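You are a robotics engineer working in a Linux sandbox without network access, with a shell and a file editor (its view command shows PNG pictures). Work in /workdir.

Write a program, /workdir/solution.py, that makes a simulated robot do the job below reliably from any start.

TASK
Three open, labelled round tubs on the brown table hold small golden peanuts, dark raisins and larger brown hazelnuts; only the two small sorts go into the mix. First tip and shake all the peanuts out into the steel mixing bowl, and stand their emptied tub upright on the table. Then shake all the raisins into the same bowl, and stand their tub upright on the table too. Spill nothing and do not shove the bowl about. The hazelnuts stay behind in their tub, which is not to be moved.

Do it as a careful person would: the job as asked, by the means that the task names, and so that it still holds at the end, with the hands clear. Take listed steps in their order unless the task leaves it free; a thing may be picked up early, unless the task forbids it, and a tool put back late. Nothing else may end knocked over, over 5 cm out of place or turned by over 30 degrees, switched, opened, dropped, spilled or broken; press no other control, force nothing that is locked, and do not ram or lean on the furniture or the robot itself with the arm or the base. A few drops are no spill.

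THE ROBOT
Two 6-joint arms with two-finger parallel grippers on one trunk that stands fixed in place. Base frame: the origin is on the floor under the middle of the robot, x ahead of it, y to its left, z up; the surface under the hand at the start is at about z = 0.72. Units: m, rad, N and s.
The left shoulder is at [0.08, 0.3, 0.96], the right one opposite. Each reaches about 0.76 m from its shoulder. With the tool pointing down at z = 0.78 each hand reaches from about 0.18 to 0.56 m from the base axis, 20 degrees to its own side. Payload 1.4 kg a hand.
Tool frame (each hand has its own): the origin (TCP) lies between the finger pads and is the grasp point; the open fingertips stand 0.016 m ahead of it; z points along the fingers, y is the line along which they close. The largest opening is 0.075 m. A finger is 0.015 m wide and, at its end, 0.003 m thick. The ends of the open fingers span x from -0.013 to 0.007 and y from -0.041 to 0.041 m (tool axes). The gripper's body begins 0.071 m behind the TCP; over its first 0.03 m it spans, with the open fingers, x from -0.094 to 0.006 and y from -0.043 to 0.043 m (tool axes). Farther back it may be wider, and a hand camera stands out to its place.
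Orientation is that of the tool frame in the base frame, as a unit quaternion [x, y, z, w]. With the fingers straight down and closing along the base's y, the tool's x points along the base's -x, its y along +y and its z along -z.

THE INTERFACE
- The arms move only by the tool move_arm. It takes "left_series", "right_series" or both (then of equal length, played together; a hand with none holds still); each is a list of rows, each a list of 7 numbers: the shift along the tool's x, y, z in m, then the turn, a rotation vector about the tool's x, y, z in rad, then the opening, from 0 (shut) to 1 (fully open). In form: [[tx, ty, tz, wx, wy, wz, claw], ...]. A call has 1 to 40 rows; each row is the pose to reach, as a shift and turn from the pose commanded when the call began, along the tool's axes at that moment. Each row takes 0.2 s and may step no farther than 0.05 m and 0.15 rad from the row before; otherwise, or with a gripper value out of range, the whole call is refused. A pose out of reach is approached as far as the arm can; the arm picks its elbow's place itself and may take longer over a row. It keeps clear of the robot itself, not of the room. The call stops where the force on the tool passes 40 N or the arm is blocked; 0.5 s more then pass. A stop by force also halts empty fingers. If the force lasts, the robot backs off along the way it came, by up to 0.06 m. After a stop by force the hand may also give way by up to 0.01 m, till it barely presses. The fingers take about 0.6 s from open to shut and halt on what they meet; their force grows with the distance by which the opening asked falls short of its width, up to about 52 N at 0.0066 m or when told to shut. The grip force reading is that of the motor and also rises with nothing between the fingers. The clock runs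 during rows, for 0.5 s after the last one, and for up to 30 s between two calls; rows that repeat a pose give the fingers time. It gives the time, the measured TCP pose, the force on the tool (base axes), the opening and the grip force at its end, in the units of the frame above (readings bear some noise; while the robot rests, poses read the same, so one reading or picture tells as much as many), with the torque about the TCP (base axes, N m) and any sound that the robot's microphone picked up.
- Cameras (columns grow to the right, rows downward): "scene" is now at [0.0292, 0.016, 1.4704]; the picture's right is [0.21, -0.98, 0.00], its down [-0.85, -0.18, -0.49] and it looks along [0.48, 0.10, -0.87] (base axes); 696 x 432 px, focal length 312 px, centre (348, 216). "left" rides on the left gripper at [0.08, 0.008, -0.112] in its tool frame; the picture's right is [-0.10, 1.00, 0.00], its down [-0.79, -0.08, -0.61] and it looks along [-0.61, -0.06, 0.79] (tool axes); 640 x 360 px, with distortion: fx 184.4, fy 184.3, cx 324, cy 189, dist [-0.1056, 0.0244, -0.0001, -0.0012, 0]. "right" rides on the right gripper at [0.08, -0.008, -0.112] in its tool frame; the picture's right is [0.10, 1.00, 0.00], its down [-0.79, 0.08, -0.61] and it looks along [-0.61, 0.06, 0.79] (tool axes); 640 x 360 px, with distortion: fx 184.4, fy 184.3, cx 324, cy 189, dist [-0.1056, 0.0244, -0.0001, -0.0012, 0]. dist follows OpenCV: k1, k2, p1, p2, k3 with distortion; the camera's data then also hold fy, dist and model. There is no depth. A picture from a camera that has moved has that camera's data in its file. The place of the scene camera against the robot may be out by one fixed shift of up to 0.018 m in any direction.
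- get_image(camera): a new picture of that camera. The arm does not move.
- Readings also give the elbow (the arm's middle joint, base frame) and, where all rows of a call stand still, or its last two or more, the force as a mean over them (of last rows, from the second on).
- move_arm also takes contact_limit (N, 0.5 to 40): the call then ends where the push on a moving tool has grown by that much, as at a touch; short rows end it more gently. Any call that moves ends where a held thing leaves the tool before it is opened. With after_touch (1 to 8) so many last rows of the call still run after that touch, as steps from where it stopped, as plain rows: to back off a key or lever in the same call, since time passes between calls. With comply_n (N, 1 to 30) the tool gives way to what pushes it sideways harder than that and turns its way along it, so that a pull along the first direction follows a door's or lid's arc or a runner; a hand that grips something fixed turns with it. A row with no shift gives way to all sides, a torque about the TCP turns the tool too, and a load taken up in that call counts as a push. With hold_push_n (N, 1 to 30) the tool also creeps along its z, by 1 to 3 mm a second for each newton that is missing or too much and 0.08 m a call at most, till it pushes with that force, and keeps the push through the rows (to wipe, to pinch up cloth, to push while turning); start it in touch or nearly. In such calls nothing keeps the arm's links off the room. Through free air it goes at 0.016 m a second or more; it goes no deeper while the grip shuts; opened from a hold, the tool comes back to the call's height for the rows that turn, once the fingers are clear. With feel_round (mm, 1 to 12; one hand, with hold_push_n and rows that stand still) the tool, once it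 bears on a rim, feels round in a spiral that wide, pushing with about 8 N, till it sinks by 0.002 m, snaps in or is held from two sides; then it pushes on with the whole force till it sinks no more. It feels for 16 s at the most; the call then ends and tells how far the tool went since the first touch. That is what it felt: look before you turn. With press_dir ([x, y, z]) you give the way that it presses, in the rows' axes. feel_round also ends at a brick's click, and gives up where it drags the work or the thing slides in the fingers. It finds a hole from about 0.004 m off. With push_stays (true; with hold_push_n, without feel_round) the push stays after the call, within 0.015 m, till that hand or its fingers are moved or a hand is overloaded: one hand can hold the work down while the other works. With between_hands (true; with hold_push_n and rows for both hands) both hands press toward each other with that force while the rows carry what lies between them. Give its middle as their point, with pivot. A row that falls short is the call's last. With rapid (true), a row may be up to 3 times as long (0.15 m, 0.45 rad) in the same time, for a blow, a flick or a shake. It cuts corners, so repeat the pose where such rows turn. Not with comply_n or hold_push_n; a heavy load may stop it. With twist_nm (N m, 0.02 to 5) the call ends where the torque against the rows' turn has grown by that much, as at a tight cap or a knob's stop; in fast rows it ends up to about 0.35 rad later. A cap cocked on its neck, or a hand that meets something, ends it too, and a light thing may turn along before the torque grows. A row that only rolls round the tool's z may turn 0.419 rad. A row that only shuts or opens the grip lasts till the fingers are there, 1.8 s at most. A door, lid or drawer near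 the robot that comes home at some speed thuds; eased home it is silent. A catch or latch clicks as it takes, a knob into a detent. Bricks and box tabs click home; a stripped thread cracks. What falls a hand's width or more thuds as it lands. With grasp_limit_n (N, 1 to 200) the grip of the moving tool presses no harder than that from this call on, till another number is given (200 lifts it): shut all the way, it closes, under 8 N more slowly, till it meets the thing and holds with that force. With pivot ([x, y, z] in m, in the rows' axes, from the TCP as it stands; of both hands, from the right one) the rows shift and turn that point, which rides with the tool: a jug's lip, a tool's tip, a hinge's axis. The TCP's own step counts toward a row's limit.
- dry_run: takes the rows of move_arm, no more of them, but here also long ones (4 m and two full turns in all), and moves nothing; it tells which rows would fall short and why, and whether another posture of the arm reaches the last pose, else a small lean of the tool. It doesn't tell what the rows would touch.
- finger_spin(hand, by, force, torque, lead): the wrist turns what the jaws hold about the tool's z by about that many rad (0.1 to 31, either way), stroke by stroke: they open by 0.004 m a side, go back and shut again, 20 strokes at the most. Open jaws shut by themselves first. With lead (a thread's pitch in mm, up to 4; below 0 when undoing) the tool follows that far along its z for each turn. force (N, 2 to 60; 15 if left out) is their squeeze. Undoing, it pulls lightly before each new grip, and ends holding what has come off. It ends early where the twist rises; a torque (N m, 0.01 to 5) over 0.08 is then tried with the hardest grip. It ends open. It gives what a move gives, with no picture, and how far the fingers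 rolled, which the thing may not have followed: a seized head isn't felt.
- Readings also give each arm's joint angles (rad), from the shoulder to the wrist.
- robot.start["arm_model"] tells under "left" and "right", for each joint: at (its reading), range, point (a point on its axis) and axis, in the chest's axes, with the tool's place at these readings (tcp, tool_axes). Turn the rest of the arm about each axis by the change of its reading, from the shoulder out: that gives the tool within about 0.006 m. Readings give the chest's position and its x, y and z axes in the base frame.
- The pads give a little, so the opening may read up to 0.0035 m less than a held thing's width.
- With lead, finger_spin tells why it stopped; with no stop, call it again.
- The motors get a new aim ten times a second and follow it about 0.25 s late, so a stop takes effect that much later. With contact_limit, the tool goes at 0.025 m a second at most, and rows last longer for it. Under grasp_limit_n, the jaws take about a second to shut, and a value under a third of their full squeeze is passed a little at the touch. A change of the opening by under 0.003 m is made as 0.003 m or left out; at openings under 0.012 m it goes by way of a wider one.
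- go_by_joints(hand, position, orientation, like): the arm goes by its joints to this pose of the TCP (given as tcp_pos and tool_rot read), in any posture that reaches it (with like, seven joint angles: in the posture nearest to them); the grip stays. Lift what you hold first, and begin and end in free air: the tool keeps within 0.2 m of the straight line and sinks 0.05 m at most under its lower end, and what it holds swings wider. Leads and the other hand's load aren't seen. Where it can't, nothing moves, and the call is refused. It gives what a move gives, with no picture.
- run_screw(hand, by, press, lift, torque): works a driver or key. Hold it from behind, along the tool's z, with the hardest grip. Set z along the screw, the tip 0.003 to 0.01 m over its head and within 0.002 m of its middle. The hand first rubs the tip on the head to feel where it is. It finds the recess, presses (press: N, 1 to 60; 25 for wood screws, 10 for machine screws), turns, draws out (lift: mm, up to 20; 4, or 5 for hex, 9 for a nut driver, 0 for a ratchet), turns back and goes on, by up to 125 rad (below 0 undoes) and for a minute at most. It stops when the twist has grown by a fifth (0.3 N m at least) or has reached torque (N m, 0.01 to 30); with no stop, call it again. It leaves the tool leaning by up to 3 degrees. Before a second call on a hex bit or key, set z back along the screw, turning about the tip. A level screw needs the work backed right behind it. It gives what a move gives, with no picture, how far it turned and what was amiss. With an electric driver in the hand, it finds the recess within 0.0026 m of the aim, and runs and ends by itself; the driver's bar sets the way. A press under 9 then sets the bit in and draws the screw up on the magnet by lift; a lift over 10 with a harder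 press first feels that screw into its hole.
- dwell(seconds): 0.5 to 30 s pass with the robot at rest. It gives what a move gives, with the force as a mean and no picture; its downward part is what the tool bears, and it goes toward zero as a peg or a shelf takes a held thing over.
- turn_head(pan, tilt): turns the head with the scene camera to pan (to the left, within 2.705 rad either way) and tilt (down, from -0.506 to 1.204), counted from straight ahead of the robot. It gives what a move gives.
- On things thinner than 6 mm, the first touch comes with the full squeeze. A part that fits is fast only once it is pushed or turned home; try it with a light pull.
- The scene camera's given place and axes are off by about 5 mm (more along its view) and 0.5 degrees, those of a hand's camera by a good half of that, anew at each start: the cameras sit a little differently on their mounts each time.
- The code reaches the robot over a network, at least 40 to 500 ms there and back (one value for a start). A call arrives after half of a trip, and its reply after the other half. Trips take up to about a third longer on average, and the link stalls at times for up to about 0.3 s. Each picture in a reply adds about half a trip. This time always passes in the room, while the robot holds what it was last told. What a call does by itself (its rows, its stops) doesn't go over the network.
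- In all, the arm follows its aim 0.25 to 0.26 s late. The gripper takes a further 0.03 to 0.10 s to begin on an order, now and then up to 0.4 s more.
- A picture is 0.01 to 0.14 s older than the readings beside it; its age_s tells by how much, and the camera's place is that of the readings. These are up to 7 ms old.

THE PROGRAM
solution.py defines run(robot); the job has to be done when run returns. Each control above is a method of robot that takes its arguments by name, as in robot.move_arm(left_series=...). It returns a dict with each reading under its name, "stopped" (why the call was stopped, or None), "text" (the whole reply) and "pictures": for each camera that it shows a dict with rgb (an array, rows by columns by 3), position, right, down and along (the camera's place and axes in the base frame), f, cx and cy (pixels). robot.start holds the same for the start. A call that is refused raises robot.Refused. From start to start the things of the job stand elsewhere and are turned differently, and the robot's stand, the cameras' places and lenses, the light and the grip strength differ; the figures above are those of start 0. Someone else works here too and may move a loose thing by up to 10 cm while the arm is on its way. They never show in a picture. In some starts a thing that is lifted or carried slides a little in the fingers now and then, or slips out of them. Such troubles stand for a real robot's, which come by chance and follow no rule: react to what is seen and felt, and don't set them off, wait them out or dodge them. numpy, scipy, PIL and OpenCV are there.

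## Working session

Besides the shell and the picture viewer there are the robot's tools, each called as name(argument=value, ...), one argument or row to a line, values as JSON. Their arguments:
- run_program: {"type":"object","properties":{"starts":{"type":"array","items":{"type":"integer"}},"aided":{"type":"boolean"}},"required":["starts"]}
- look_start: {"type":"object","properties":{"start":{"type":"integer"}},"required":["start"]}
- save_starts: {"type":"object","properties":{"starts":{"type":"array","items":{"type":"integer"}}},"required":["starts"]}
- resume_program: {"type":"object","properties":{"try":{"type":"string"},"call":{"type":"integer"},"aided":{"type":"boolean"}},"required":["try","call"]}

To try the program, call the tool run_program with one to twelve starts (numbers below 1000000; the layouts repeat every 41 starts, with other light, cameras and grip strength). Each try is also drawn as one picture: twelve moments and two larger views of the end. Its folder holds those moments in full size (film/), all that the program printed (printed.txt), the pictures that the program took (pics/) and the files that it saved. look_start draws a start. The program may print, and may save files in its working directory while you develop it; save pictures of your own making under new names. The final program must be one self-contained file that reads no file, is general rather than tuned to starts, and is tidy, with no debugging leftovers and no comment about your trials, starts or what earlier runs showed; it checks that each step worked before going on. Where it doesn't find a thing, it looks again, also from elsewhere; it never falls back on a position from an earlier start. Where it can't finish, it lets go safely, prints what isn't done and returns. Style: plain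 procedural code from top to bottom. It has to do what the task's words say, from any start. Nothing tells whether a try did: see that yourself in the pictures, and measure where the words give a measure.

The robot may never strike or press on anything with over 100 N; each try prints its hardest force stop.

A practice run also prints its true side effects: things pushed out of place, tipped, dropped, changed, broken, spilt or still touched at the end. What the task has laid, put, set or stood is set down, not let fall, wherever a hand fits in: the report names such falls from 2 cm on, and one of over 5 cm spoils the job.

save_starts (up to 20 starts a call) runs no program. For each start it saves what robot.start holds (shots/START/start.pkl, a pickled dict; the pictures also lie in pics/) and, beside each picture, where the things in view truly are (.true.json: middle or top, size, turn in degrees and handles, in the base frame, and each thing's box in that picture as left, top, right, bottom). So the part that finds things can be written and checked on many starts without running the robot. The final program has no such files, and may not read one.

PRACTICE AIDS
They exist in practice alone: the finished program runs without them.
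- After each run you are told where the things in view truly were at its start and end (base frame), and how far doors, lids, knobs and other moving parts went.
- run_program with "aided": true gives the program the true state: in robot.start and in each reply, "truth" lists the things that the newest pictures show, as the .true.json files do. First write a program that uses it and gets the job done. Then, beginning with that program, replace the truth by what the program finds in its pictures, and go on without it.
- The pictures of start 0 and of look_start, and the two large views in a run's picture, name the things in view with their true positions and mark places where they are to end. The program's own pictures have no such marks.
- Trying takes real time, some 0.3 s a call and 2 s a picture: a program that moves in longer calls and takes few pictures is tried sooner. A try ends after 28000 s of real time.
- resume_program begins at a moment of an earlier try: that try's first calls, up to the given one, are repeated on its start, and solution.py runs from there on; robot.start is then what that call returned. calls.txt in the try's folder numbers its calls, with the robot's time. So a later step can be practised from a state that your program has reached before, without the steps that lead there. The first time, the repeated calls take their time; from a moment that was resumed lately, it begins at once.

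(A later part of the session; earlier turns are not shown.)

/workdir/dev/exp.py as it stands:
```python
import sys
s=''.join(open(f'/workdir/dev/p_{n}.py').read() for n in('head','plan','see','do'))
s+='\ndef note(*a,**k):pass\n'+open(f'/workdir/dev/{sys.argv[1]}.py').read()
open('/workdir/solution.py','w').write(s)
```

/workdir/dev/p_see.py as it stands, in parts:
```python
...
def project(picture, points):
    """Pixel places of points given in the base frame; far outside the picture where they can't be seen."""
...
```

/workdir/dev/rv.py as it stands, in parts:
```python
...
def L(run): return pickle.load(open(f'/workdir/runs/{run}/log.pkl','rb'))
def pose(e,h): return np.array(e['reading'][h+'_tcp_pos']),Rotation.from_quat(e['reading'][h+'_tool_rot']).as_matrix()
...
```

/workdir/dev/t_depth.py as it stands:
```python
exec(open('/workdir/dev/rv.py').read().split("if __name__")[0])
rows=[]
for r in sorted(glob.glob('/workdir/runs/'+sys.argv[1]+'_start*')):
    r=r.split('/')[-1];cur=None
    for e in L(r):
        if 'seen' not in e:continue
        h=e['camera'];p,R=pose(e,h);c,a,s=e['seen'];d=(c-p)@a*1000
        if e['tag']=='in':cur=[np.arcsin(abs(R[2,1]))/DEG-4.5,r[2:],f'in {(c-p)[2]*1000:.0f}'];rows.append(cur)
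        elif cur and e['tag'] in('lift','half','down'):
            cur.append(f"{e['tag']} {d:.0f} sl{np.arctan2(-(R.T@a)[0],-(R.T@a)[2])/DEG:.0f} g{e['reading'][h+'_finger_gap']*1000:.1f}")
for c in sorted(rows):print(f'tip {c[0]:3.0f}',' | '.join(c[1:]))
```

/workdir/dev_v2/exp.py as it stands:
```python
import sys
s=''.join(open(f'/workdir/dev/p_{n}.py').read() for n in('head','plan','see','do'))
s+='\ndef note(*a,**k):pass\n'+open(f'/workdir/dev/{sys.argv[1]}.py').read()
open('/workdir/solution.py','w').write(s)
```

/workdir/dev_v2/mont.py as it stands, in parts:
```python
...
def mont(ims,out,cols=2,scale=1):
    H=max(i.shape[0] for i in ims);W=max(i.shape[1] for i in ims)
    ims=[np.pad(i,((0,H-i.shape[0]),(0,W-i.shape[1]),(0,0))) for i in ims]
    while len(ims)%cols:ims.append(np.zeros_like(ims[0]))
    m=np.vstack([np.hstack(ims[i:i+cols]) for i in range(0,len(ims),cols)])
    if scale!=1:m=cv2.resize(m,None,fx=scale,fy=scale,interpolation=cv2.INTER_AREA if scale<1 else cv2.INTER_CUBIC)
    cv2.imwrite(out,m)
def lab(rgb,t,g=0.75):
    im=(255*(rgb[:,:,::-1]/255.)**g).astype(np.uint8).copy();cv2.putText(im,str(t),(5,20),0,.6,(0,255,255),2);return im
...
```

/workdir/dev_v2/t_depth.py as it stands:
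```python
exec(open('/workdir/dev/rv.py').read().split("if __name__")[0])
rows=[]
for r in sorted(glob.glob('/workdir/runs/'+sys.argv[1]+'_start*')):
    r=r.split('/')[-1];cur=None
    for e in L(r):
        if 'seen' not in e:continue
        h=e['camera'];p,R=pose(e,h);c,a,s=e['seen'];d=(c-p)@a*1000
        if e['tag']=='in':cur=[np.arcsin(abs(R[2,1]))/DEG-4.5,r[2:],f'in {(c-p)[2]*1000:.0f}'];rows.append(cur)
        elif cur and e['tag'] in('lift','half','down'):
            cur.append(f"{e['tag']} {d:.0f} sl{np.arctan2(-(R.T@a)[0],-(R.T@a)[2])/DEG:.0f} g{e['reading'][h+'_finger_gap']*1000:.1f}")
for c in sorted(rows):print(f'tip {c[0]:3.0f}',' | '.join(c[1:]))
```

```bash
cd /workdir && python3 dev/t_depth.py '017'; python3 dev/rv.py 017_start6 | awk '$1+0>270 || seen{seen=1; print}' | head -40 | cut -c1-170; python3 dev/rv.py 017_start6 | grep -E "lift|shut|half" | cut -c1-150
```

```text
tip  -1 7_start2 | in 29 | lift 29 sl51 g10.5 | half 30 sl51 g9.9 | down 28 sl51 g9.7
tip  -1 7_start29 | in 26 | lift 26 sl52 g9.8 | half 29 sl41 g8.2 | down 29 sl41 g8.2
tip  -0 7_start17 | in 29 | lift 30 sl51 g10.9 | half 30 sl51 g10.9 | down 31 sl50 g10.9
tip  -0 7_start17 | in 31 | lift 31 sl52 g11.8 | half 33 sl51 g11.8 | down 31 sl51 g11.5
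tip  -0 7_start29 | in 26 | lift 16 sl47 g7.2 | half 20 sl46 g7.2 | down 11 sl43 g5.5
tip  -0 7_start29 | in 23 | lift 21 sl53 g9.4 | half 26 sl43 g7.9 | down 26 sl43 g7.7
tip  -0 7_start17 | in 29 | lift 27 sl55 g9.6 | half 31 sl50 g9.6 | down 15 sl48 g9.6
tip   0 7_start17 | in 33 | lift 32 sl50 g11.5 | half 32 sl51 g11.2 | down 32 sl49 g10.9
tip   0 7_start2 | in 31 | lift 32 sl50 g12.0 | half 32 sl51 g12.0 | down 32 sl50 g11.8
tip   0 7_start2 | in 28 | lift 29 sl53 g12.0 | half 30 sl52 g11.8 | down 30 sl50 g11.5
tip   0 7_start29 | in 30 | lift 18 sl48 g6.7 | half 19 sl50 g6.5 | down 21 sl46 g6.5
tip   1 7_start17 | in 32 | lift 30 sl50 g10.5 | half 31 sl50 g10.5 | down 31 sl49 g10.2
tip   1 7_start6 | in 21 | lift 3 sl51 g4.0 | down -2 sl55 g4.0
tip   1 7_start2 | in 31 | lift 30 sl49 g9.7 | half 31 sl48 g9.7 | down 34 sl44 g9.2
tip   1 7_start29 | in 26 | lift 25 sl50 g10.3 | down 26 sl51 g10.3
tip   1 7_start6 | in 30 | lift 18 sl47 g6.7 | half 22 sl45 g6.7 | down 15 sl47 g5.2
tip   1 7_start29 | in 28 | lift 27 sl49 g9.8
tip   1 7_start29 | in 26 | lift 24 sl51 g9.8 | half 28 sl48 g9.4 | down 27 sl43 g7.9
tip   1 7_start29 | in 27 | lift 30 sl50 g12.5 | half 31 sl50 g12.2 | down 37 sl38 g8.9
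tip   1 7_start17 | in 29 | lift 30 sl49 g10.2 | half 32 sl48 g9.9 | down 31 sl48 g9.6
tip   1 7_start6 | in 31 | lift 29 sl52 g13.3
tip   1 7_start2 | in 26 | lift 25 sl43 g7.1 | half 28 sl42 g7.1 | down 27 sl42 g6.9
tip   1 7_start6 | in 30 | lift 30 sl50 g12.8 | half 21 sl40 g6.1 | down 24 sl35 g5.0
tip   8 7_start2 | in 34 | lift 31 sl46 g10.3 | half 33 sl46 g10.1 | down 35 sl37 g4.6
tip   8 7_start17 | in 35 | lift 34 sl43 g8.7 | half 39 sl38 g8.7 | down 36 sl43 g8.4
tip   8 7_start29 | in 30 | lift 26 sl49 g9.8 | half 27 sl50 g9.6 | down 28 sl46 g8.9
 272.3 move l dp[ 3  2 -6] dR[1 0 0] F[-1  1 -2] gap 0.0635 0.1 
       == left true pea tilt 0 z[0.72, 0.808] B[0.349 0.203]
 273.6 move l dp[ 0  2 -4] dR[0 1 0] F[-6  5 -4] gap 0.0635 0.0 
 275.1 joints l dp[1 2 2] dR[0 0 1] F[2 0 3] gap 0.0635 0.1 
 282.2 joints l dp[-2  0  1] dR[ 0  0 -1] F[-7  6 -4] gap 0.0635 0.0 
 283.9 move l dp[-1 -2  6] dR[-1  0  0] F[0 0 3] gap 0.0635 0.1 
       == look s0.60 inhand [-22 -50 122] ax [-0.55 -0.03 -0.83] dguess [-3 -3 -2] true pea tilt 0 z[0.72, 0.808] err [ 4  2 -2] seen tilt 3 B[0.349 0.203]
 290.9 move l dp[-4 -1  2] dR[0 0 0] F[-8  5  1] gap 0.0635 0.0 
 292.1 settled l dp[-4 -1  3] dR[0 1 0] F[-3  2  0] gap 0.0635 0.0 
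       == hover s0.47 inhand [ 35 -51  29] ax [-0.71 -0.03 -0.71] dguess [-1 -8 -1] true pea tilt 0 z[0.72, 0.808] err [ 6 -4 -2] seen tilt 2 B[0.349 0.203]
 295.5 move l dp[ 2 -1  7] dR[-1  0  0] F[1 0 2] gap 0.0635 0.0 
 296.7 settled l dp[ 2 -1  7] dR[-1  0  0] F[1 1 2] gap 0.0635 0.1 
 297.4 move l dp[ 3 -2  7] dR[-1  0  0] F[ 3 -1  1] gap 0.0635 0.1 
 298.6 settled l dp[ 1  0 -1] dR[-1  0  0] F[1 0 2] gap 0.0635 0.1 
       == in s0.33 inhand [-17 -54 -21] ax [-0.84 -0.05 -0.55] dguess [ 4 -6  0] true pea tilt 0 z[0.72, 0.808] err [ 9 -7 -2] seen tilt 3 B[0.349 0.203]
 305.2 move l dp[ 4 -3  8] dR[-1 -1  0] F[-1  0  1] gap 0.0137 36.1 
       == shut true pea tilt 1 z[0.72, 0.811] B[0.349 0.203]
 306.7 move l dp[ 0  0 -7] dR[0 0 0] F[ 3 -3 -3] gap 0.0137 35.9 
 307.8 settled l dp[ -2   2 -14] dR[0 1 0] F[ 3 -2 -2] gap 0.0135 35.6 
 308.8 move l dp[ -5   4 -13] dR[1 1 0] F[ 1  0 -2] gap 0.0133 34.2 
 309.9 settled l dp[-5  3 -6] dR[1 1 0] F[ 0  0 -3] gap 0.0133 34.4 
       == lift s0.38 inhand [-15 -50 -23] ax [-0.79 -0.08 -0.61] dguess [ 2 -1  1] true pea tilt 3 z[0.737, 0.832] err [ 9 -5 -1] seen tilt 1 B[0.349 0.203]
 314.4 move l dp[ -2   2 -13] dR[1 1 0] F[ 3 -1 -4] gap 0.0133 34.5 
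 315.5 settled l dp[-2  1 -6] dR[1 1 0] F[ 1  0 -3] gap 0.0133 34.6 
 319.4 move l dp[-2  1 -1] dR[1 0 0] F[-4 -4 -1] gap 0.0133 34.7 
 325.2 move l dp[ 3  6 -3] dR[-10   5   1] F[ 0  0 -1] gap 0.0 15.5 stopped in row 10 (left hand): the held thing left the tool; the commanded pose is now the measured on
 327.0 move l dp[-2  0  0] dR[1 0 0] F[-5 -3 -1] gap 0.0 16.0 
 331.8 move l dp[-2  0  0] dR[0 0 0] F[-3 -2 -1] gap 0.0639 0.0 
 332.7 move l dp[-2  0 -6] dR[0 1 0] F[ 0 -1 -2] gap 0.0639 0.2 
 334.1 joints l dp[1 0 0] dR[0 0 0] F[1 1 5] gap 0.0639 0.0 
 348.1 joints l dp[-1  0 -1] dR[-1  0  0] F[-3  3 -3] gap 0.0639 0.1 
       == survey true pea tilt 61 z[0.713, 0.888] B[0.349 0.203]
 350.7 joints l dp[1 1 2] dR[0 0 0] F[1 2 2] gap 0.0639 0.0 
 353.7 joints r dp[-1  0  0] dR[0 0 0] F[-4 -3 -3] gap 0.0751 0.2 
       == survey true pea tilt 61 z[0.713, 0.888] B[0.349 0.203]
 356.4 joints r dp[0 0 0] dR[0 0 0] F[2 1 3] gap 0.0751 0.1 
 371.9 joints l dp[-1  0  0] dR[-1  0  0] F[-3  2 -3] gap 0.0639 0.0 
       == survey true pea tilt 61 z[0.713, 0.888] B[0.349 0.203]
 374.6 joints l dp[0 2 1] dR[0 0 1] F[ 0 -1  0] gap 0.0639 0.1 
 377.9 joints r dp[-1  0  1] dR[ 1 -1  0] F[-4 -2 -3] gap 0.0751 0.1 
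       == shut true pea tilt 3 z[0.719, 0.814] B[0.349 0.203]
       == lift s0.30 inhand [ 4 46 -6] ax [-0.77  0.06 -0.63] dguess [  1  -4 -25] true pea tilt 8 z[0.718, 0.822] err [-8  2  0] seen tilt 2 B[0.349 
       == shut true pea tilt 1 z[0.719, 0.811] B[0.349 0.203]
       == lift s0.37 inhand [-13 -49 -27] ax [-0.77 -0.05 -0.64] dguess [-2  0  2] true pea tilt 5 z[0.744, 0.844] err [ 6 -4  2] seen tilt 0 B[0.349 
       == half s0.36 inhand [-17 -51 -13] ax [-0.64 -0.01 -0.77] dguess [  4  -7 -11] true pea tilt 40 z[0.872, 1.015] err [ -3  -5 -11] seen tilt 35 
       == shut true pea tilt 1 z[0.719, 0.811] B[0.349 0.203]
       == lift s0.38 inhand [ -9 -50 -16] ax [-0.73 -0.02 -0.68] dguess [ 4 -2 -8] true pea tilt 3 z[0.729, 0.826] err [ 5 -3  1] seen tilt 5 B[0.349 
       == half s0.45 inhand [ -8 -51 -20] ax [-0.7  -0.04 -0.71] dguess [-3  1  3] true pea tilt 54 z[0.87, 1.031] err [-8 -2 -3] seen tilt 45 B[0.349
       == shut true pea tilt 1 z[0.72, 0.811] B[0.349 0.203]
       == lift s0.38 inhand [-15 -50 -23] ax [-0.79 -0.08 -0.61] dguess [ 2 -1  1] true pea tilt 3 z[0.737, 0.832] err [ 9 -5 -1] seen tilt 1 B[0.349 
```

```bash
cd /workdir && python3 dev/rv.py 017_start6 lift,half,tipped,back hand 4 .6
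```

```text
(no output)
```

View /workdir/dev/m0.png

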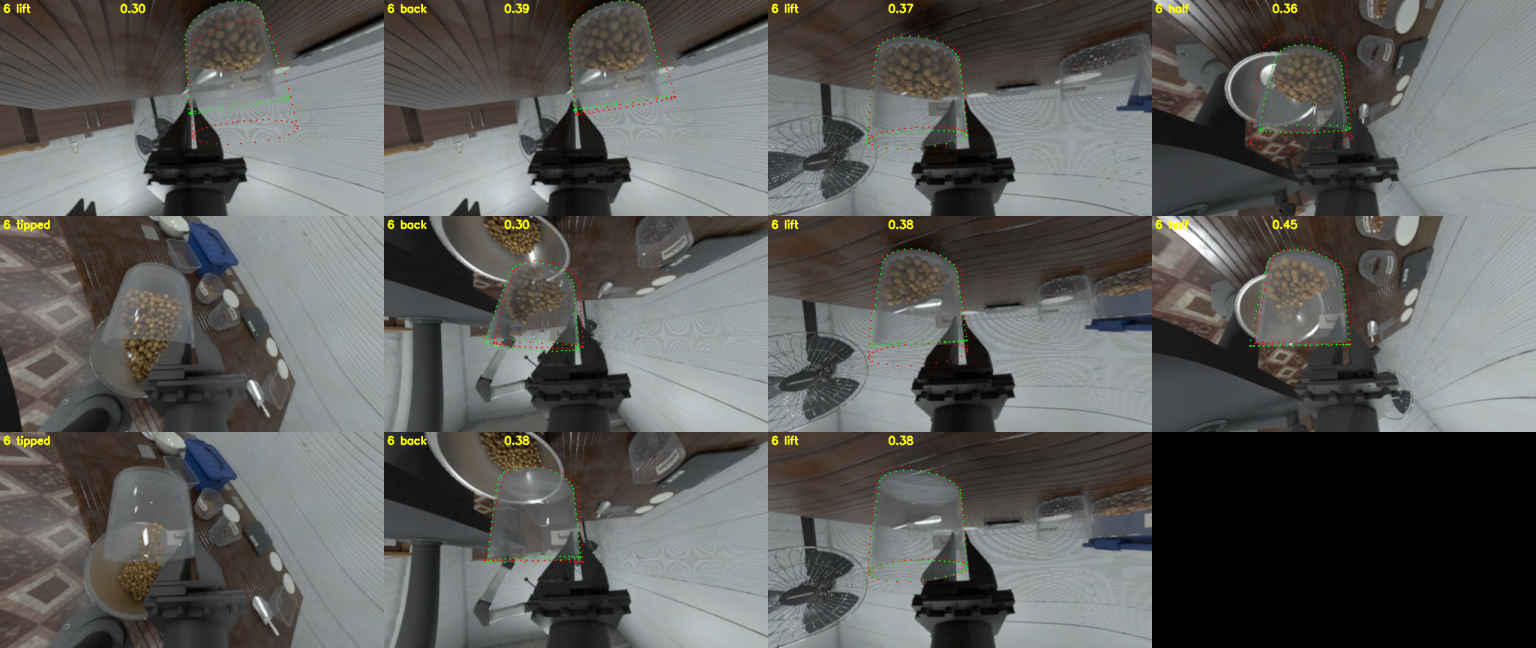

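```bash
cd /workdir && cat > dev/t_slip.py <<'E'
exec(open('/workdir/dev/rv.py').read().split("if __name__")[0])
for r in sorted(glob.glob('/workdir/runs/'+sys.argv[1]+'_start*')):
    r=r.split('/')[-1]
    try: es=L(r)
    except Exception: continue
    held=None;n=0
    for i,e in enumerate(es):
        if 'reading' not in e: continue
        rd=e['reading']
        if e['tag']=='shut': held=e['camera'];t0=rd['t'];g=rd[held+'_finger_gap'];stage='shut';n+=1;p0=pose(e,held)[0];f0=rd[held+'_gripper_force'];continue
        if e['tag']=='open': held=None
        if not held: continue
        if 'picture' in e: stage=e['tag'];continue
        g1=rd[held+'_finger_gap'];f1=rd[held+'_gripper_force']
        if g1>.03: held=None;continue
        if g1<.0015 or g-g1>.0035 or f1<f0-6:
            p=pose(e,held)[0]
            print(r,f"pick{n} after {stage} t+{rd['t']-t0:.1f} gap {g*1000:.1f}->{g1*1000:.1f} F {f0}->{f1} dz {(p-p0)[2]:.3f} dxy {np.linalg.norm((p-p0)[:2]):.2f}",'OUT' if g1<.0015 else '',(rd['stopped'] or '')[11:17])
            if g1<.0015: held=None
        g=g1
E
python3 dev/t_slip.py '0[01]*'
```

```text
008_start14 pick1 after half t+24.9 gap 6.6->6.3 F 19.3->12.2 dz 0.148 dxy 0.28  
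008_start14 pick1 after tipped t+26.4 gap 6.3->6.3 F 19.3->12.5 dz 0.130 dxy 0.28  
008_start14 pick1 after tipped t+29.9 gap 6.3->6.3 F 19.3->12.0 dz 0.130 dxy 0.28  
008_start14 pick1 after shaken t+36.0 gap 6.3->6.3 F 19.3->12.6 dz 0.129 dxy 0.37  
008_start14 pick1 after back t+44.8 gap 6.3->6.3 F 19.3->12.1 dz 0.137 dxy 0.07  
008_start14 pick1 after back t+47.0 gap 6.3->6.3 F 19.3->12.3 dz 0.019 dxy 0.08  
008_start14 pick1 after down t+48.9 gap 6.3->6.3 F 19.3->12.8 dz 0.010 dxy 0.08  
008_start14 pick1 after down t+49.8 gap 6.3->6.3 F 19.3->11.7 dz 0.011 dxy 0.08  
008_start14 pick1 after down t+51.4 gap 6.3->5.9 F 19.3->11.3 dz 0.009 dxy 0.08  
008_start2 pick1 after over t+20.1 gap 7.8->5.9 F 21.6->10.6 dz 0.158 dxy 0.29  
008_start2 pick1 after half t+29.4 gap 5.9->5.7 F 21.6->9.5 dz 0.142 dxy 0.36  
008_start2 pick1 after tipped t+31.4 gap 5.7->5.7 F 21.6->9.6 dz 0.129 dxy 0.37  
008_start2 pick1 after tipped t+32.5 gap 5.7->5.7 F 21.6->9.3 dz 0.135 dxy 0.37  
008_start2 pick1 after tipped t+36.3 gap 5.7->5.7 F 21.6->9.1 dz 0.142 dxy 0.37  
008_start2 pick1 after shaken t+43.3 gap 5.7->5.7 F 21.6->9.5 dz 0.120 dxy 0.26  
008_start2 pick1 after back t+52.5 gap 5.7->5.7 F 21.6->9.6 dz 0.125 dxy 0.01  
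008_start2 pick1 after back t+54.6 gap 5.7->5.7 F 21.6->9.4 dz 0.014 dxy 0.01  
008_start2 pick1 after down t+58.1 gap 5.7->5.7 F 21.6->9.1 dz 0.000 dxy 0.01  
009_start0 pick1 after lift t+12.2 gap 9.1->7.8 F 52.2->43.1 dz 0.125 dxy 0.28  
009_start0 pick1 after over t+16.8 gap 7.8->7.8 F 52.2->43.0 dz 0.167 dxy 0.27  
009_start0 pick1 after half t+25.4 gap 7.8->7.3 F 52.2->40.8 dz 0.157 dxy 0.18  
009_start0 pick1 after tipped t+26.5 gap 7.3->7.3 F 52.2->41.3 dz 0.146 dxy 0.19  
009_start0 pick1 after tipped t+27.3 gap 7.3->7.3 F 52.2->41.8 dz 0.146 dxy 0.18  
009_start0 pick1 after tipped t+28.2 gap 7.3->7.3 F 52.2->40.6 dz 0.145 dxy 0.18  
009_start0 pick1 after tipped t+32.0 gap 7.3->7.3 F 52.2->41.2 dz 0.147 dxy 0.19  
009_start0 pick1 after shaken t+33.8 gap 7.3->7.3 F 52.2->40.8 dz 0.147 dxy 0.19  
009_start0 pick1 after back t+43.1 gap 7.3->7.3 F 52.2->41.7 dz 0.142 dxy 0.47  
009_start0 pick1 after back t+45.1 gap 7.3->7.3 F 52.2->41.2 dz 0.025 dxy 0.47  
009_start0 pick1 after down t+47.1 gap 7.3->7.3 F 52.2->40.4 dz 0.013 dxy 0.47  
009_start0 pick1 after down t+48.3 gap 7.3->7.3 F 52.2->40.9 dz 0.004 dxy 0.47  
009_start0 pick1 after lower t+49.6 gap 7.3->7.3 F 52.2->40.7 dz 0.000 dxy 0.47  
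009_start0 pick1 after lower t+51.1 gap 7.3->7.3 F 52.2->40.9 dz -0.001 dxy 0.47  
009_start1 pick1 after over t+22.2 gap 7.4->6.2 F 52.0->39.4 dz 0.166 dxy 0.30  
009_start1 pick1 after half t+31.6 gap 6.2->5.9 F 52.0->37.7 dz 0.154 dxy 0.38  
009_start1 pick1 after tipped t+33.4 gap 5.9->5.9 F 52.0->38.0 dz 0.135 dxy 0.39  
009_start1 pick1 after tipped t+34.4 gap 5.9->5.9 F 52.0->37.1 dz 0.139 dxy 0.38  
009_start1 pick1 after shaken t+41.0 gap 5.9->5.9 F 52.0->36.9 dz 0.162 dxy 0.27  
009_start1 pick1 after back t+49.5 gap 5.9->5.9 F 52.0->37.3 dz 0.134 dxy 0.10  
009_start1 pick1 after back t+51.5 gap 5.9->5.9 F 52.0->37.5 dz 0.031 dxy 0.10  
009_start1 pick1 after down t+54.0 gap 5.9->5.9 F 52.0->36.9 dz 0.016 dxy 0.10  
009_start1 pick1 after down t+55.4 gap 5.9->5.9 F 52.0->37.3 dz 0.007 dxy 0.10  
009_start1 pick1 after lower t+57.3 gap 5.9->5.9 F 52.0->36.7 dz 0.001 dxy 0.10  
009_start1 pick1 after lower t+59.2 gap 5.9->5.9 F 52.0->36.6 dz 0.001 dxy 0.10  
009_start1 pick2 after lift t+13.8 gap 7.4->6.6 F 51.7->42.6 dz 0.134 dxy 0.16  
009_start1 pick2 after over t+19.5 gap 6.6->6.6 F 51.7->42.9 dz 0.177 dxy 0.17  
009_start1 pick2 after half t+28.5 gap 6.6->5.1 F 51.7->36.0 dz 0.162 dxy 0.17  
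009_start1 pick2 after tipped t+30.3 gap 5.1->5.1 F 51.7->35.9 dz 0.155 dxy 0.17  
009_start1 pick2 after tipped t+31.3 gap 5.1->5.1 F 51.7->35.6 dz 0.155 dxy 0.18  
009_start1 pick2 after tipped t+35.2 gap 5.1->4.3 F 51.7->31.9 dz 0.157 dxy 0.17  
009_start1 pick2 after shaken t+38.1 gap 4.3->4.3 F 51.7->31.5 dz 0.160 dxy 0.18  
009_start16 pick2 after over t+17.9 gap 8.7->7.6 F 22.3->15.9 dz 0.165 dxy 0.28  
009_start16 pick2 after half t+26.9 gap 7.6->7.2 F 22.3->14.1 dz 0.126 dxy 0.31  
009_start16 pick2 after tipped t+28.0 gap 7.2->7.2 F 22.3->14.1 dz 0.126 dxy 0.31  
009_start16 pick2 after tipped t+28.8 gap 7.2->7.2 F 22.3->14.2 dz 0.125 dxy 0.31  
009_start16 pick2 after tipped t+29.6 gap 7.2->7.2 F 22.3->13.9 dz 0.125 dxy 0.31  
009_start16 pick2 after tipped t+33.3 gap 7.2->7.2 F 22.3->13.8 dz 0.130 dxy 0.31  
009_start16 pick2 after shaken t+35.5 gap 7.2->7.2 F 22.3->14.2 dz 0.136 dxy 0.31  
009_start16 pick2 after back t+43.5 gap 7.2->7.2 F 22.3->14.3 dz 0.130 dxy 0.02  
009_start16 pick2 after back t+45.4 gap 7.2->7.2 F 22.3->13.7 dz 0.017 dxy 0.02  
009_start16 pick2 after down t+47.5 gap 7.2->7.2 F 22.3->13.6 dz -0.001 dxy 0.01  
009_start16 pick2 after down t+48.7 gap 7.2->7.2 F 22.3->13.5 dz -0.001 dxy 0.01  
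009_start24 pick1 after shut t+1.6 gap 0.0->0.0 F 38.3->38.6 dz 0.012 dxy 0.01 OUT 
009_start26 pick1 after lift t+12.5 gap 5.5->0.0 F 51.3->39.6 dz 0.170 dxy 0.05 OUT row 7 
009_start26 pick3 after lift t+12.8 gap 7.4->6.0 F 17.4->10.4 dz 0.181 dxy 0.33  
009_start4 pick1 after lift t+6.6 gap 8.4->0.0 F 21.8->43.9 dz 0.115 dxy 0.01 OUT row 6 
009_start5 pick1 after over t+22.6 gap 6.9->5.6 F 49.7->38.6 dz 0.170 dxy 0.25  
009_start5 pick1 after half t+32.0 gap 5.6->5.3 F 49.7->37.6 dz 0.163 dxy 0.30  
009_start5 pick1 after tipped t+34.0 gap 5.3->5.3 F 49.7->37.1 dz 0.141 dxy 0.31  
009_start5 pick1 after tipped t+35.1 gap 5.3->5.3 F 49.7->37.6 dz 0.144 dxy 0.31  
009_start5 pick1 after tipped t+39.0 gap 5.3->5.3 F 49.7->37.8 dz 0.153 dxy 0.30  
009_start5 pick1 after shaken t+46.2 gap 5.3->5.3 F 49.7->38.1 dz 0.163 dxy 0.24  
009_start5 pick1 after back t+54.7 gap 5.3->5.3 F 49.7->37.5 dz 0.145 dxy 0.12  
009_start5 pick1 after back t+56.8 gap 5.3->5.3 F 49.7->37.9 dz 0.033 dxy 0.12  
009_start5 pick1 after down t+59.8 gap 5.3->5.3 F 49.7->37.2 dz 0.015 dxy 0.12  
009_start5 pick1 after down t+61.3 gap 5.3->5.3 F 49.7->37.5 dz 0.012 dxy 0.12  
010_start1 pick2 after lift t+7.6 gap 8.2->6.6 F 34.1->27.2 dz 0.156 dxy 0.01  
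010_start26 pick2 after lift t+11.4 gap 10.3->6.0 F 39.0->16.7 dz 0.180 dxy 0.17  
010_start26 pick4 after half t+24.3 gap 7.0->6.0 F 40.2->30.9 dz 0.142 dxy 0.31  
010_start26 pick4 after tipped t+25.2 gap 6.0->6.0 F 40.2->30.5 dz 0.139 dxy 0.30  
010_start4 pick1 after watch t+19.0 gap 7.8->6.1 F 21.9->11.2 dz 0.164 dxy 0.25  
010_start4 pick1 after half t+27.7 gap 6.1->5.7 F 21.9->9.7 dz 0.134 dxy 0.33  
010_start4 pick1 after tipped t+28.7 gap 5.7->5.7 F 21.9->9.9 dz 0.127 dxy 0.33  
010_start4 pick1 after tipped t+32.4 gap 5.7->5.7 F 21.9->9.3 dz 0.135 dxy 0.32  
010_start4 pick1 after shaken t+39.0 gap 5.7->5.7 F 21.9->9.8 dz 0.152 dxy 0.24  
010_start4 pick1 after back t+47.9 gap 5.7->5.7 F 21.9->9.1 dz 0.140 dxy 0.07  
010_start4 pick1 after back t+49.8 gap 5.7->5.7 F 21.9->9.5 dz 0.034 dxy 0.06  
010_start4 pick1 after down t+52.2 gap 5.7->5.7 F 21.9->9.6 dz 0.002 dxy 0.08  
010_start4 pick1 after down t+53.4 gap 5.7->5.7 F 21.9->9.7 dz 0.001 dxy 0.08  
010_start4 pick1 after lower t+54.8 gap 5.7->5.7 F 21.9->9.6 dz 0.001 dxy 0.07  
010_start4 pick2 after lower t+53.5 gap 3.8->7.3 F 57.3->0.1 dz 0.012 dxy 0.32  
011_start12 pick2 after lower t+59.5 gap 8.4->11.4 F 58.9->0.0 dz -0.000 dxy 0.03  
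011_start12 pick4 after lower t+59.2 gap 6.0->9.0 F 22.8->0.0 dz 0.004 dxy 0.39  
011_start14 pick1 after lift t+13.3 gap 7.9->6.9 F 26.3->19.6 dz 0.145 dxy 0.38  
011_start14 pick1 after watch t+19.4 gap 6.9->6.9 F 26.3->18.4 dz 0.168 dxy 0.37  
011_start14 pick1 after half t+27.9 gap 6.9->5.9 F 26.3->14.8 dz 0.128 dxy 0.27  
011_start26 pick1 after lift t+5.2 gap 8.9->8.4 F 50.5->4.2 dz 0.089 dxy 0.05  
016_start12 pick1 after down t+22.8 gap 7.8->6.6 F 43.6->36.0 dz 0.010 dxy 0.14  
016_start12 pick1 after down t+23.9 gap 6.6->6.9 F 43.6->37.4 dz 0.009 dxy 0.14  
016_start12 pick1 after lower t+25.5 gap 6.9->6.9 F 43.6->37.5 dz 0.007 dxy 0.14  
016_start12 pick1 after lower t+27.1 gap 6.9->6.9 F 43.6->37.3 dz 0.006 dxy 0.14  
016_start12 pick3 after watch t+30.2 gap 7.2->6.9 F 58.6->52.3 dz 0.185 dxy 0.19  
016_start12 pick3 after half t+40.2 gap 6.9->5.7 F 58.6->45.0 dz 0.163 dxy 0.15  
016_start12 pick3 after tipped t+44.6 gap 5.7->5.7 F 58.6->44.2 dz 0.165 dxy 0.15  
016_start12 pick3 after shaken t+51.6 gap 5.7->5.7 F 58.6->44.6 dz 0.185 dxy 0.19  
016_start12 pick3 after back t+59.7 gap 5.7->5.1 F 58.6->40.6 dz 0.064 dxy 0.37  
016_start12 pick3 after down t+64.2 gap 5.1->5.1 F 58.6->40.3 dz 0.026 dxy 0.38  
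016_start12 pick3 after down t+65.4 gap 5.1->5.1 F 58.6->40.8 dz 0.019 dxy 0.38  
016_start12 pick3 after lower t+67.1 gap 5.1->5.1 F 58.6->40.6 dz 0.014 dxy 0.38  
016_start12 pick3 after lower t+68.7 gap 5.1->5.1 F 58.6->40.7 dz 0.008 dxy 0.38  
016_start12 pick3 after lower t+70.3 gap 5.1->5.1 F 58.6->40.6 dz 0.006 dxy 0.38  
016_start12 pick3 after lower t+71.9 gap 5.1->5.1 F 58.6->40.4 dz 0.006 dxy 0.38  
016_start19 pick1 after watch t+30.8 gap 7.8->7.6 F 43.5->37.3 dz 0.196 dxy 0.29  
016_start19 pick2 after shaken t+42.7 gap 10.0->5.4 F 52.9->59.2 dz 0.188 dxy 0.18  
016_start24 pick2 after lift t+12.3 gap 12.2->0.0 F 35.5->37.4 dz 0.194 dxy 0.00 OUT row 11
016_start24 pick3 after shut t+2.0 gap 13.1->6.7 F 49.8->50.3 dz 0.013 dxy 0.02  
016_start24 pick4 after shut t+1.7 gap 8.0->6.7 F 33.0->26.0 dz 0.002 dxy 0.02  
016_start24 pick4 after shut t+2.9 gap 6.7->6.7 F 33.0->26.3 dz 0.001 dxy 0.02  
016_start24 pick4 after shut t+4.1 gap 6.7->6.7 F 33.0->26.3 dz 0.005 dxy 0.03  
016_start24 pick4 after shut t+5.2 gap 6.7->6.7 F 33.0->25.8 dz 0.005 dxy 0.03  
016_start24 pick4 after shut t+6.4 gap 6.7->6.7 F 33.0->25.5 dz 0.016 dxy 0.02  
016_start24 pick4 after shut t+7.6 gap 6.7->6.7 F 33.0->26.0 dz 0.017 dxy 0.02  
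016_start24 pick4 after shut t+8.4 gap 6.7->6.7 F 33.0->26.2 dz 0.027 dxy 0.01  
016_start24 pick4 after lift t+13.3 gap 6.7->6.7 F 33.0->25.4 dz 0.173 dxy 0.03  
016_start24 pick4 after lift t+14.5 gap 6.7->6.7 F 33.0->25.9 dz 0.174 dxy 0.03  
016_start24 pick4 after lift t+15.3 gap 6.7->6.7 F 33.0->26.0 dz 0.180 dxy 0.04  
016_start24 pick4 after lift t+16.4 gap 6.7->6.7 F 33.0->26.1 dz 0.180 dxy 0.04  
016_start24 pick4 after lift t+20.6 gap 6.7->6.7 F 33.0->26.3 dz 0.205 dxy 0.33  
016_start24 pick4 after watch t+26.9 gap 6.7->6.7 F 33.0->25.5 dz 0.228 dxy 0.32  
016_start24 pick4 after half t+36.0 gap 6.7->6.4 F 33.0->24.3 dz 0.198 dxy 0.23  
016_start26 pick4 after down t+51.8 gap 10.1->10.1 F 42.4->36.3 dz 0.031 dxy 0.05  
016_start26 pick4 after lower t+52.8 gap 10.1->10.1 F 42.4->36.2 dz 0.025 dxy 0.05  
016_start26 pick4 after lower t+53.9 gap 10.1->10.1 F 42.4->35.8 dz 0.019 dxy 0.05  
016_start26 pick4 after lower t+56.0 gap 10.1->10.1 F 42.4->35.9 dz 0.006 dxy 0.05  
016_start26 pick4 after lower t+57.0 gap 10.1->10.1 F 42.4->36.0 dz 0.003 dxy 0.05  
016_start26 pick4 after lower t+58.1 gap 10.1->10.1 F 42.4->35.7 dz 0.003 dxy 0.05  
016_start5 pick1 after shut t+8.4 gap 7.1->6.4 F 39.5->33.3 dz 0.032 dxy 0.01  
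016_start5 pick1 after shut t+10.0 gap 6.4->6.4 F 39.5->32.9 dz 0.032 dxy 0.01  
017_start2 pick4 after tipped t+37.4 gap 10.1->4.6 F 51.5->56.3 dz 0.150 dxy 0.28  
017_start2 pick6 after shut t+4.0 gap 11.1->7.1 F 37.5->16.3 dz 0.011 dxy 0.02  
017_start2 pick6 after shut t+5.4 gap 7.1->7.1 F 37.5->15.7 dz 0.024 dxy 0.02  
017_start2 pick6 after shut t+6.9 gap 7.1->7.1 F 37.5->15.9 dz 0.024 dxy 0.02  
017_start2 pick6 after lift t+12.8 gap 7.1->7.1 F 37.5->15.5 dz 0.152 dxy 0.02  
017_start2 pick6 after lift t+14.3 gap 7.1->7.1 F 37.5->15.9 dz 0.152 dxy 0.02  
017_start2 pick6 after lift t+20.4 gap 7.1->7.1 F 37.5->15.6 dz 0.156 dxy 0.16  
017_start2 pick6 after watch t+28.7 gap 7.1->7.1 F 37.5->15.5 dz 0.185 dxy 0.16  
017_start2 pick6 after half t+38.7 gap 7.1->7.1 F 37.5->15.6 dz 0.155 dxy 0.16  
017_start2 pick6 after tipped t+40.6 gap 7.1->6.9 F 37.5->14.7 dz 0.155 dxy 0.16  
017_start2 pick6 after shaken t+47.3 gap 6.9->6.9 F 37.5->14.6 dz 0.168 dxy 0.16  
017_start2 pick6 after back t+57.5 gap 6.9->6.9 F 37.5->14.5 dz 0.051 dxy 0.03  
017_start2 pick6 after down t+62.4 gap 6.9->6.9 F 37.5->14.3 dz 0.023 dxy 0.02  
017_start2 pick6 after down t+63.8 gap 6.9->6.9 F 37.5->14.6 dz 0.017 dxy 0.02  
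017_start2 pick6 after lower t+65.8 gap 6.9->6.9 F 37.5->14.4 dz 0.012 dxy 0.02  
017_start2 pick6 after lower t+67.8 gap 6.9->6.9 F 37.5->14.7 dz 0.005 dxy 0.02  
017_start2 pick6 after lower t+69.9 gap 6.9->6.9 F 37.5->14.6 dz 0.001 dxy 0.02  
017_start2 pick6 after lower t+71.9 gap 6.9->6.9 F 37.5->14.8 dz -0.000 dxy 0.03  
017_start2 pick6 after lower t+73.9 gap 6.9->6.9 F 37.5->14.1 dz -0.000 dxy 0.03  
017_start29 pick2 after lift t+15.3 gap 9.8->0.0 F 54.5->45.1 dz 0.137 dxy 0.01 OUT row 8 
017_start29 pick5 after shut t+5.4 gap 12.5->6.7 F 39.8->58.8 dz 0.025 dxy 0.01  
017_start29 pick6 after half t+31.5 gap 9.6->8.6 F 57.6->51.3 dz 0.168 dxy 0.18  
017_start29 pick7 after lift t+11.8 gap 9.8->8.2 F 48.1->16.6 dz 0.137 dxy 0.02  
017_start29 pick7 after lift t+13.2 gap 8.2->8.2 F 48.1->16.7 dz 0.138 dxy 0.02  
017_start29 pick7 after lift t+17.2 gap 8.2->8.4 F 48.1->17.3 dz 0.149 dxy 0.26  
017_start29 pick7 after watch t+24.3 gap 8.4->8.2 F 48.1->15.5 dz 0.177 dxy 0.27  
017_start29 pick7 after half t+33.0 gap 8.2->8.2 F 48.1->15.8 dz 0.152 dxy 0.32  
017_start29 pick7 after tipped t+34.7 gap 8.2->8.2 F 48.1->16.3 dz 0.153 dxy 0.32  
017_start29 pick7 after shaken t+40.8 gap 8.2->8.2 F 48.1->15.7 dz 0.162 dxy 0.26  
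017_start29 pick7 after back t+49.4 gap 8.2->8.2 F 48.1->15.7 dz 0.045 dxy 0.08  
017_start29 pick7 after down t+53.8 gap 8.2->8.2 F 48.1->16.1 dz 0.014 dxy 0.08  
017_start29 pick7 after down t+55.1 gap 8.2->8.2 F 48.1->15.7 dz 0.008 dxy 0.08  
017_start29 pick7 after lower t+56.8 gap 8.2->8.2 F 48.1->15.8 dz 0.002 dxy 0.08  
017_start29 pick7 after lower t+58.5 gap 8.2->8.2 F 48.1->15.7 dz -0.001 dxy 0.08  
017_start29 pick7 after lower t+60.2 gap 8.2->8.2 F 48.1->16.3 dz -0.001 dxy 0.08  
017_start29 pick8 after shut t+2.7 gap 11.0->7.0 F 59.3->59.6 dz 0.017 dxy 0.01  
017_start29 pick9 after lift t+11.5 gap 9.4->7.9 F 58.1->49.4 dz 0.138 dxy 0.02  
017_start29 pick9 after lift t+12.9 gap 7.9->7.9 F 58.1->49.0 dz 0.138 dxy 0.02  
017_start29 pick9 after lift t+17.5 gap 7.9->7.9 F 58.1->48.7 dz 0.147 dxy 0.26  
017_start29 pick9 after watch t+24.3 gap 7.9->7.9 F 58.1->48.6 dz 0.175 dxy 0.27  
017_start29 pick9 after half t+34.2 gap 7.9->7.7 F 58.1->48.8 dz 0.153 dxy 0.32  
017_start29 pick9 after tipped t+36.0 gap 7.7->7.7 F 58.1->48.5 dz 0.153 dxy 0.32  
017_start29 pick9 after shaken t+43.4 gap 7.7->7.7 F 58.1->48.4 dz 0.161 dxy 0.26  
017_start29 pick9 after back t+51.1 gap 7.7->7.7 F 58.1->48.2 dz 0.043 dxy 0.02  
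017_start29 pick9 after down t+55.4 gap 7.7->7.7 F 58.1->48.1 dz 0.016 dxy 0.02  
017_start29 pick9 after down t+56.7 gap 7.7->7.7 F 58.1->47.8 dz 0.010 dxy 0.02  
017_start29 pick9 after lower t+58.4 gap 7.7->7.7 F 58.1->47.5 dz 0.004 dxy 0.02  
017_start29 pick9 after lower t+60.1 gap 7.7->7.7 F 58.1->47.8 dz -0.002 dxy 0.02  
017_start29 pick9 after lower t+61.8 gap 7.7->7.7 F 58.1->47.8 dz -0.002 dxy 0.02  
017_start29 pick9 after lower t+63.5 gap 7.7->7.7 F 58.1->47.5 dz -0.003 dxy 0.02  
017_start6 pick1 after shut t+6.4 gap 11.3->3.8 F 52.1->52.1 dz 0.034 dxy 0.00  
017_start6 pick2 after lift t+19.0 gap 12.8->6.5 F 51.8->30.3 dz 0.166 dxy 0.33  
017_start6 pick2 after watch t+25.5 gap 6.5->6.1 F 51.8->27.8 dz 0.195 dxy 0.32  
017_start6 pick3 after shut t+2.0 gap 14.0->6.7 F 37.7->52.2 dz 0.014 dxy 0.01  
017_start6 pick4 after watch t+20.0 gap 13.3->0.0 F 36.1->15.5 dz 0.185 dxy 0.30 OUT row 10
```

```bash
cd /workdir && python3 - <<'E'
exec(open('/workdir/dev/rv.py').read().split("if __name__")[0])
es=[e for e in L('017_start6') if e['tag']=='survey' and e['reading']['t']>334][:5]
ims=[lab(cv2.resize(e['picture']['rgb'],(640,397)) if e['camera']=='scene' else np.pad(e['picture']['rgb'],((0,37),(0,0),(0,0))),e['camera']) for e in es]
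im=es[0]['picture']['rgb'];u=project(es[0]['picture'],np.array([.35,.2,.82])).astype(int)
ims.append(cv2.resize(im[u[1]-60:u[1]+64,u[0]-100:u[0]+100],(640,397),interpolation=cv2.INTER_CUBIC))
mont(ims,'/workdir/dev/m0.png',3,.8)
print([t for t in es[0]['truth'] if 'peanuts' in t['name']])
E
```

```text
[{'name': 'tub of peanuts', 'centre': [0.37, 0.218, 0.801], 'size': [0.109, 0.106, 0.088], 'yaw': 86.0, 'tilt': 61, 'foot_top_z': [0.714, 0.888]}]
```

View /workdir/dev/m0.png

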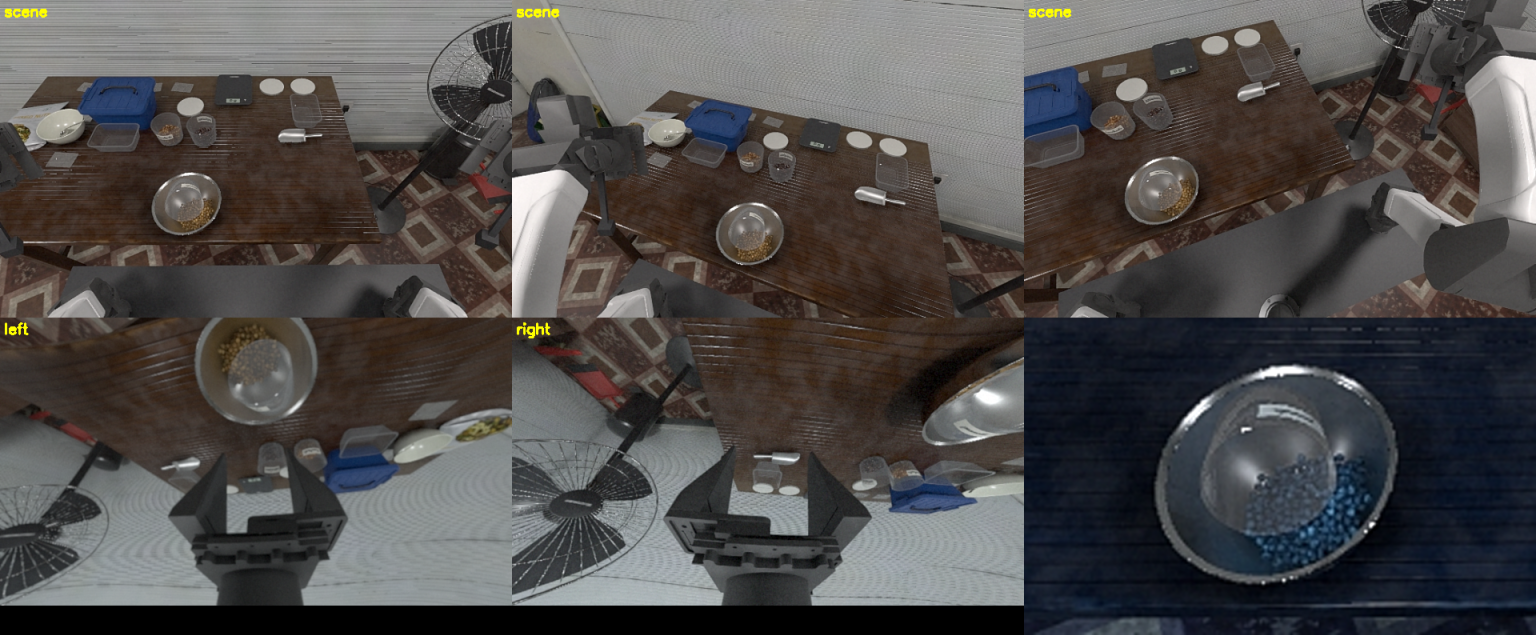

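```bash
cd /workdir && python3 - <<'E'
exec(open('/workdir/dev/rv.py').read().split("if __name__")[0])
n=0
for e in L('017_start2'):
    if e['tag']=='shut': n+=1
    if n==6 and e['tag']=='lift': print(e['reading']['t'],e['reading']['left_gripper_force']);break
E
awk '{print}' runs/017_start2/calls.txt | sed -n '1,3p;345,362p' | cut -c1-120
cat > dev/e8.py <<'E'
def run(robot):
    def go(tag,claws,**k):
        r=robot.move_arm(left_series=[[0,0,0,0,0,0,c] for c in claws],**k)
        print(tag,r['t'],r['left_finger_gap'],r['left_gripper_force'],r['stopped'])
        return r
    go('shut',[0]);go('shut3',[0,0,0])
    go('lim200',[0],grasp_limit_n=200)
    go('tiny',[.001]);go('shut',[0])
    go('2mm',[.03]);go('shut',[0])
    go('lim45',[0],grasp_limit_n=45)
    go('again',[0,0,0])
    go('lim200',[0],grasp_limit_n=200)
    go('4mm',[.055]);go('shut',[0])
E
python3 dev/exp.py e8
```

```text
687.2 15.5
1 1.6 s move_arm
2 3.4 s go_by_joints
3 5.2 s move_arm
345 678.7 s move_arm
346 679.1 s get_image
347 681.2 s move_arm
348 682.7 s dwell
349 684.1 s move_arm
350 685.6 s dwell
351 687.2 s dwell
352 687.6 s get_image
353 691.5 s move_arm
354 693.0 s dwell
355 699.1 s move_arm
356 700.8 s dwell
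357 701.2 s get_image
358 707.4 s move_arm
359 708.9 s dwell
360 709.4 s get_image
361 717.4 s move_arm
362 717.8 s get_image
```

resume_program(
  try="017_start2",
  call=351,
  aided=true,
)

```text
start 2: the program ran to its end; ended at 702 s after 12 calls; force stops 0; side effects: raisin tub is still touched; picture: runs/018_start2/film.png
truly, at the start (base frame, m): tub of peanuts middle [0.528, -0.075, 0.764], turned -15.0 degrees; steel mixing bowl middle [0.365, 0.217, 0.77], turned -37.0 degrees; brown table top [0.678, 0.33, 0.72], turned -90.0 degrees; tub of raisins middle [0.684, 0.132, 0.764], turned 147.0 degrees; tub of hazelnuts middle [0.68, 0.318, 0.764], turned -90.0 degrees; flour scoop middle [0.67, -0.202, 0.736], turned -90.0 degrees; clear tub middle [0.651, 0.539, 0.747], turned -90.0 degrees; right box latch middle [0.801, 0.414, 0.835], turned to 0.0 degrees (shut 0.0, open 80.0); clear tub middle [0.8, -0.232, 0.747], turned 0.0 degrees
truly, at the end (base frame, m): tub of peanuts middle [0.526, -0.066, 0.764], turned -55.0 degrees; steel mixing bowl middle [0.365, 0.217, 0.77], turned -37.0 degrees; brown table top [0.678, 0.33, 0.72], turned -90.0 degrees; tub of raisins middle [0.585, 0.135, 0.787], turned 117.0 degrees; tub of hazelnuts middle [0.68, 0.318, 0.764], turned -90.0 degrees; hazelnuts tub lid middle [0.86, 0.29, 0.724], turned -90.0 degrees; right box latch middle [0.801, 0.414, 0.835], turned to 0.0 degrees (shut 0.0, open 80.0); kitchen scale tare button middle [0.884, 0.045, 0.739], slid to -0.0 (shut 0.0, open 0.002); clear tub middle [0.651, 0.539, 0.747], turned -90.0 degrees; flour scoop middle [0.67, -0.202, 0.736], turned -90.0 degrees; kitchen scale middle [0.97, 0.1, 0.729], turned -90.0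 degrees; storage box lid middle [0.801, 0.539, 0.843], turned -90.0 degrees; storage box middle [0.801, 0.539, 0.78], turned -90.0 degrees
truly, parts that move: right box latch turns from 0 (shut) to 80 (open) degrees: 0 at the start, 0 to 0 on the way, 0 at the end; kitchen scale tare button slides from 0 (shut) to 2 (open) mm: -0 at the start, -0 to -0 on the way, -0 at the end
shut 688.3 0.0071 15.8 None
shut3 689.9 0.0071 15.7 None
lim200 691.1 0.0071 16.2 None
tiny 692.2 0.0071 15.8 None
shut 693.4 0.0071 15.8 None
2mm 694.7 0.0067 47.7 None
shut 695.9 0.0067 47.6 None
lim45 697.0 0.0067 47.2 None
again 698.6 0.0067 47.2 None
lim200 699.7 0.0067 47.4 None
4mm 700.9 0.0067 47.0 None
shut 702.1 0.0067 47.2 None
```

```bash
cd /workdir && python3 - <<'E'
exec(open('/workdir/dev/rv.py').read().split("if __name__")[0])
for r in sorted(glob.glob('/workdir/runs/01[167]_start*')):
    r=r.split('/')[-1];o=''
    for e in L(r):
        if e['tag'] in('shut','lift','down'):
            h=e['camera'];rd=e['reading'];o+=(' | ' if e['tag']=='shut' else ' ')+f"{rd[h+'_finger_gap']*1000:.0f}:{rd[h+'_gripper_force']:.0f}"
    print(r[2:],o)
E
```

```text
1_start0  | 12:53 12:52 6:52 | 10:52 10:52 9:52
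1_start12  | 7:35 8:34 7:34 | 9:59 9:59 8:55 | 6:26 4:59 3:59 | 6:23 6:24 6:21
1_start14  | 8:26 8:24 5:50 | 9:27 9:28 8:25
1_start24 
1_start26  | 10:50 9:48 4:51 | 8:35 8:35 8:35 | 11:51 11:51 5:51
1_start8  | 10:40 10:40 9:36 | 9:40 9:40 8:36
6_start12  | 8:44 8:44 8:44 | 10:58 8:59 5:59 | 9:59 9:59 5:41
6_start14  | 10:37 11:37 7:40 | 6:50 6:50 5:50
6_start19  | 9:44 9:44 4:59 | 10:53 10:52 5:59
6_start24  | 5:42 5:43 5:42 | 12:36 12:35 | 13:50 7:50 4:50 | 8:33 7:26 5:50
6_start26  | 4:51 4:51 4:51 | 12:51 12:51 9:51 | 6:52 6:51 6:51 | 11:42 11:42 10:37
6_start3  | 12:39 12:39 6:36 | 5:40 6:41 4:54
6_start5  | 8:40 6:33 5:55 | 8:39 8:40 7:36
6_start8  | 10:40 10:41 9:37 | 10:39 10:39 8:53
7_start17  | 10:53 10:52 10:50 | 12:51 12:50 12:48 | 10:54 10:53 10:53 | 9:24 9:24 8:23 | 11:53 11:53 11:51 | 12:54 12:55 11:54 | 11:48 10:46 10:44
7_start2  | 12:34 10:56 9:55 | 12:39 12:40 12:38 | 12:40 12:40 12:39 | 10:52 10:52 5:56 | 10:50 10:49 10:46 | 11:38 7:16 7:14
7_start29  | 10:55 10:56 10:56 | 11:54 10:59 | 11:39 10:58 8:46 | 12:59 12:59 9:60 | 12:40 7:59 6:59 | 10:58 10:58 9:52 | 10:48 10:48 8:16 | 11:59 7:59 6:59 | 10:58 9:58 8:48
7_start6  | 11:52 4:52 4:52 | 13:52 13:52 5:52 | 14:38 7:52 5:52 | 14:36 13:35
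```

```bash
cd /workdir && cat > dev/e8.py <<'E'
def run(robot):
    def go(mm,**k):
        r=robot.move_arm(left_series=[[0,0,0,0,0,0,float(c)/75] for c in mm],**k)
        return f"{r['left_finger_gap']*1000:.1f}:{r['left_gripper_force']:.0f}"+('S' if r['stopped'] else '')
    go(np.linspace(60,26,11))
    for name,f in (('slow',lambda a:[*np.linspace(a,0,8)[1:],0]),('jump9',lambda a:[*np.linspace(a,9,5)[1:],0,0]),('jump13',lambda a:[*np.linspace(a,13,4)[1:],0,0]),('fast',lambda a:[0,0]),('step6',lambda a:[*np.linspace(a,0,5)[1:],0])):
        o=name
        for a in (23,24,25,26,27):
            go([a,a]);o+=' '+go(f(a))
        print(o)
    o='two calls'
    for a in (23,24,25,26,27):
        go([a,a]);o+=' '+go(np.linspace(a,9,5)[1:])+'>'+go([0])
    print(o)
    o='limit'
    for a in (23,24,25):
        go([a,a]);o+=' '+go([*np.linspace(a,0,8)[1:],0],grasp_limit_n=50)
    print(o)
E
python3 dev/exp.py e8
```

```text
(no output)
```

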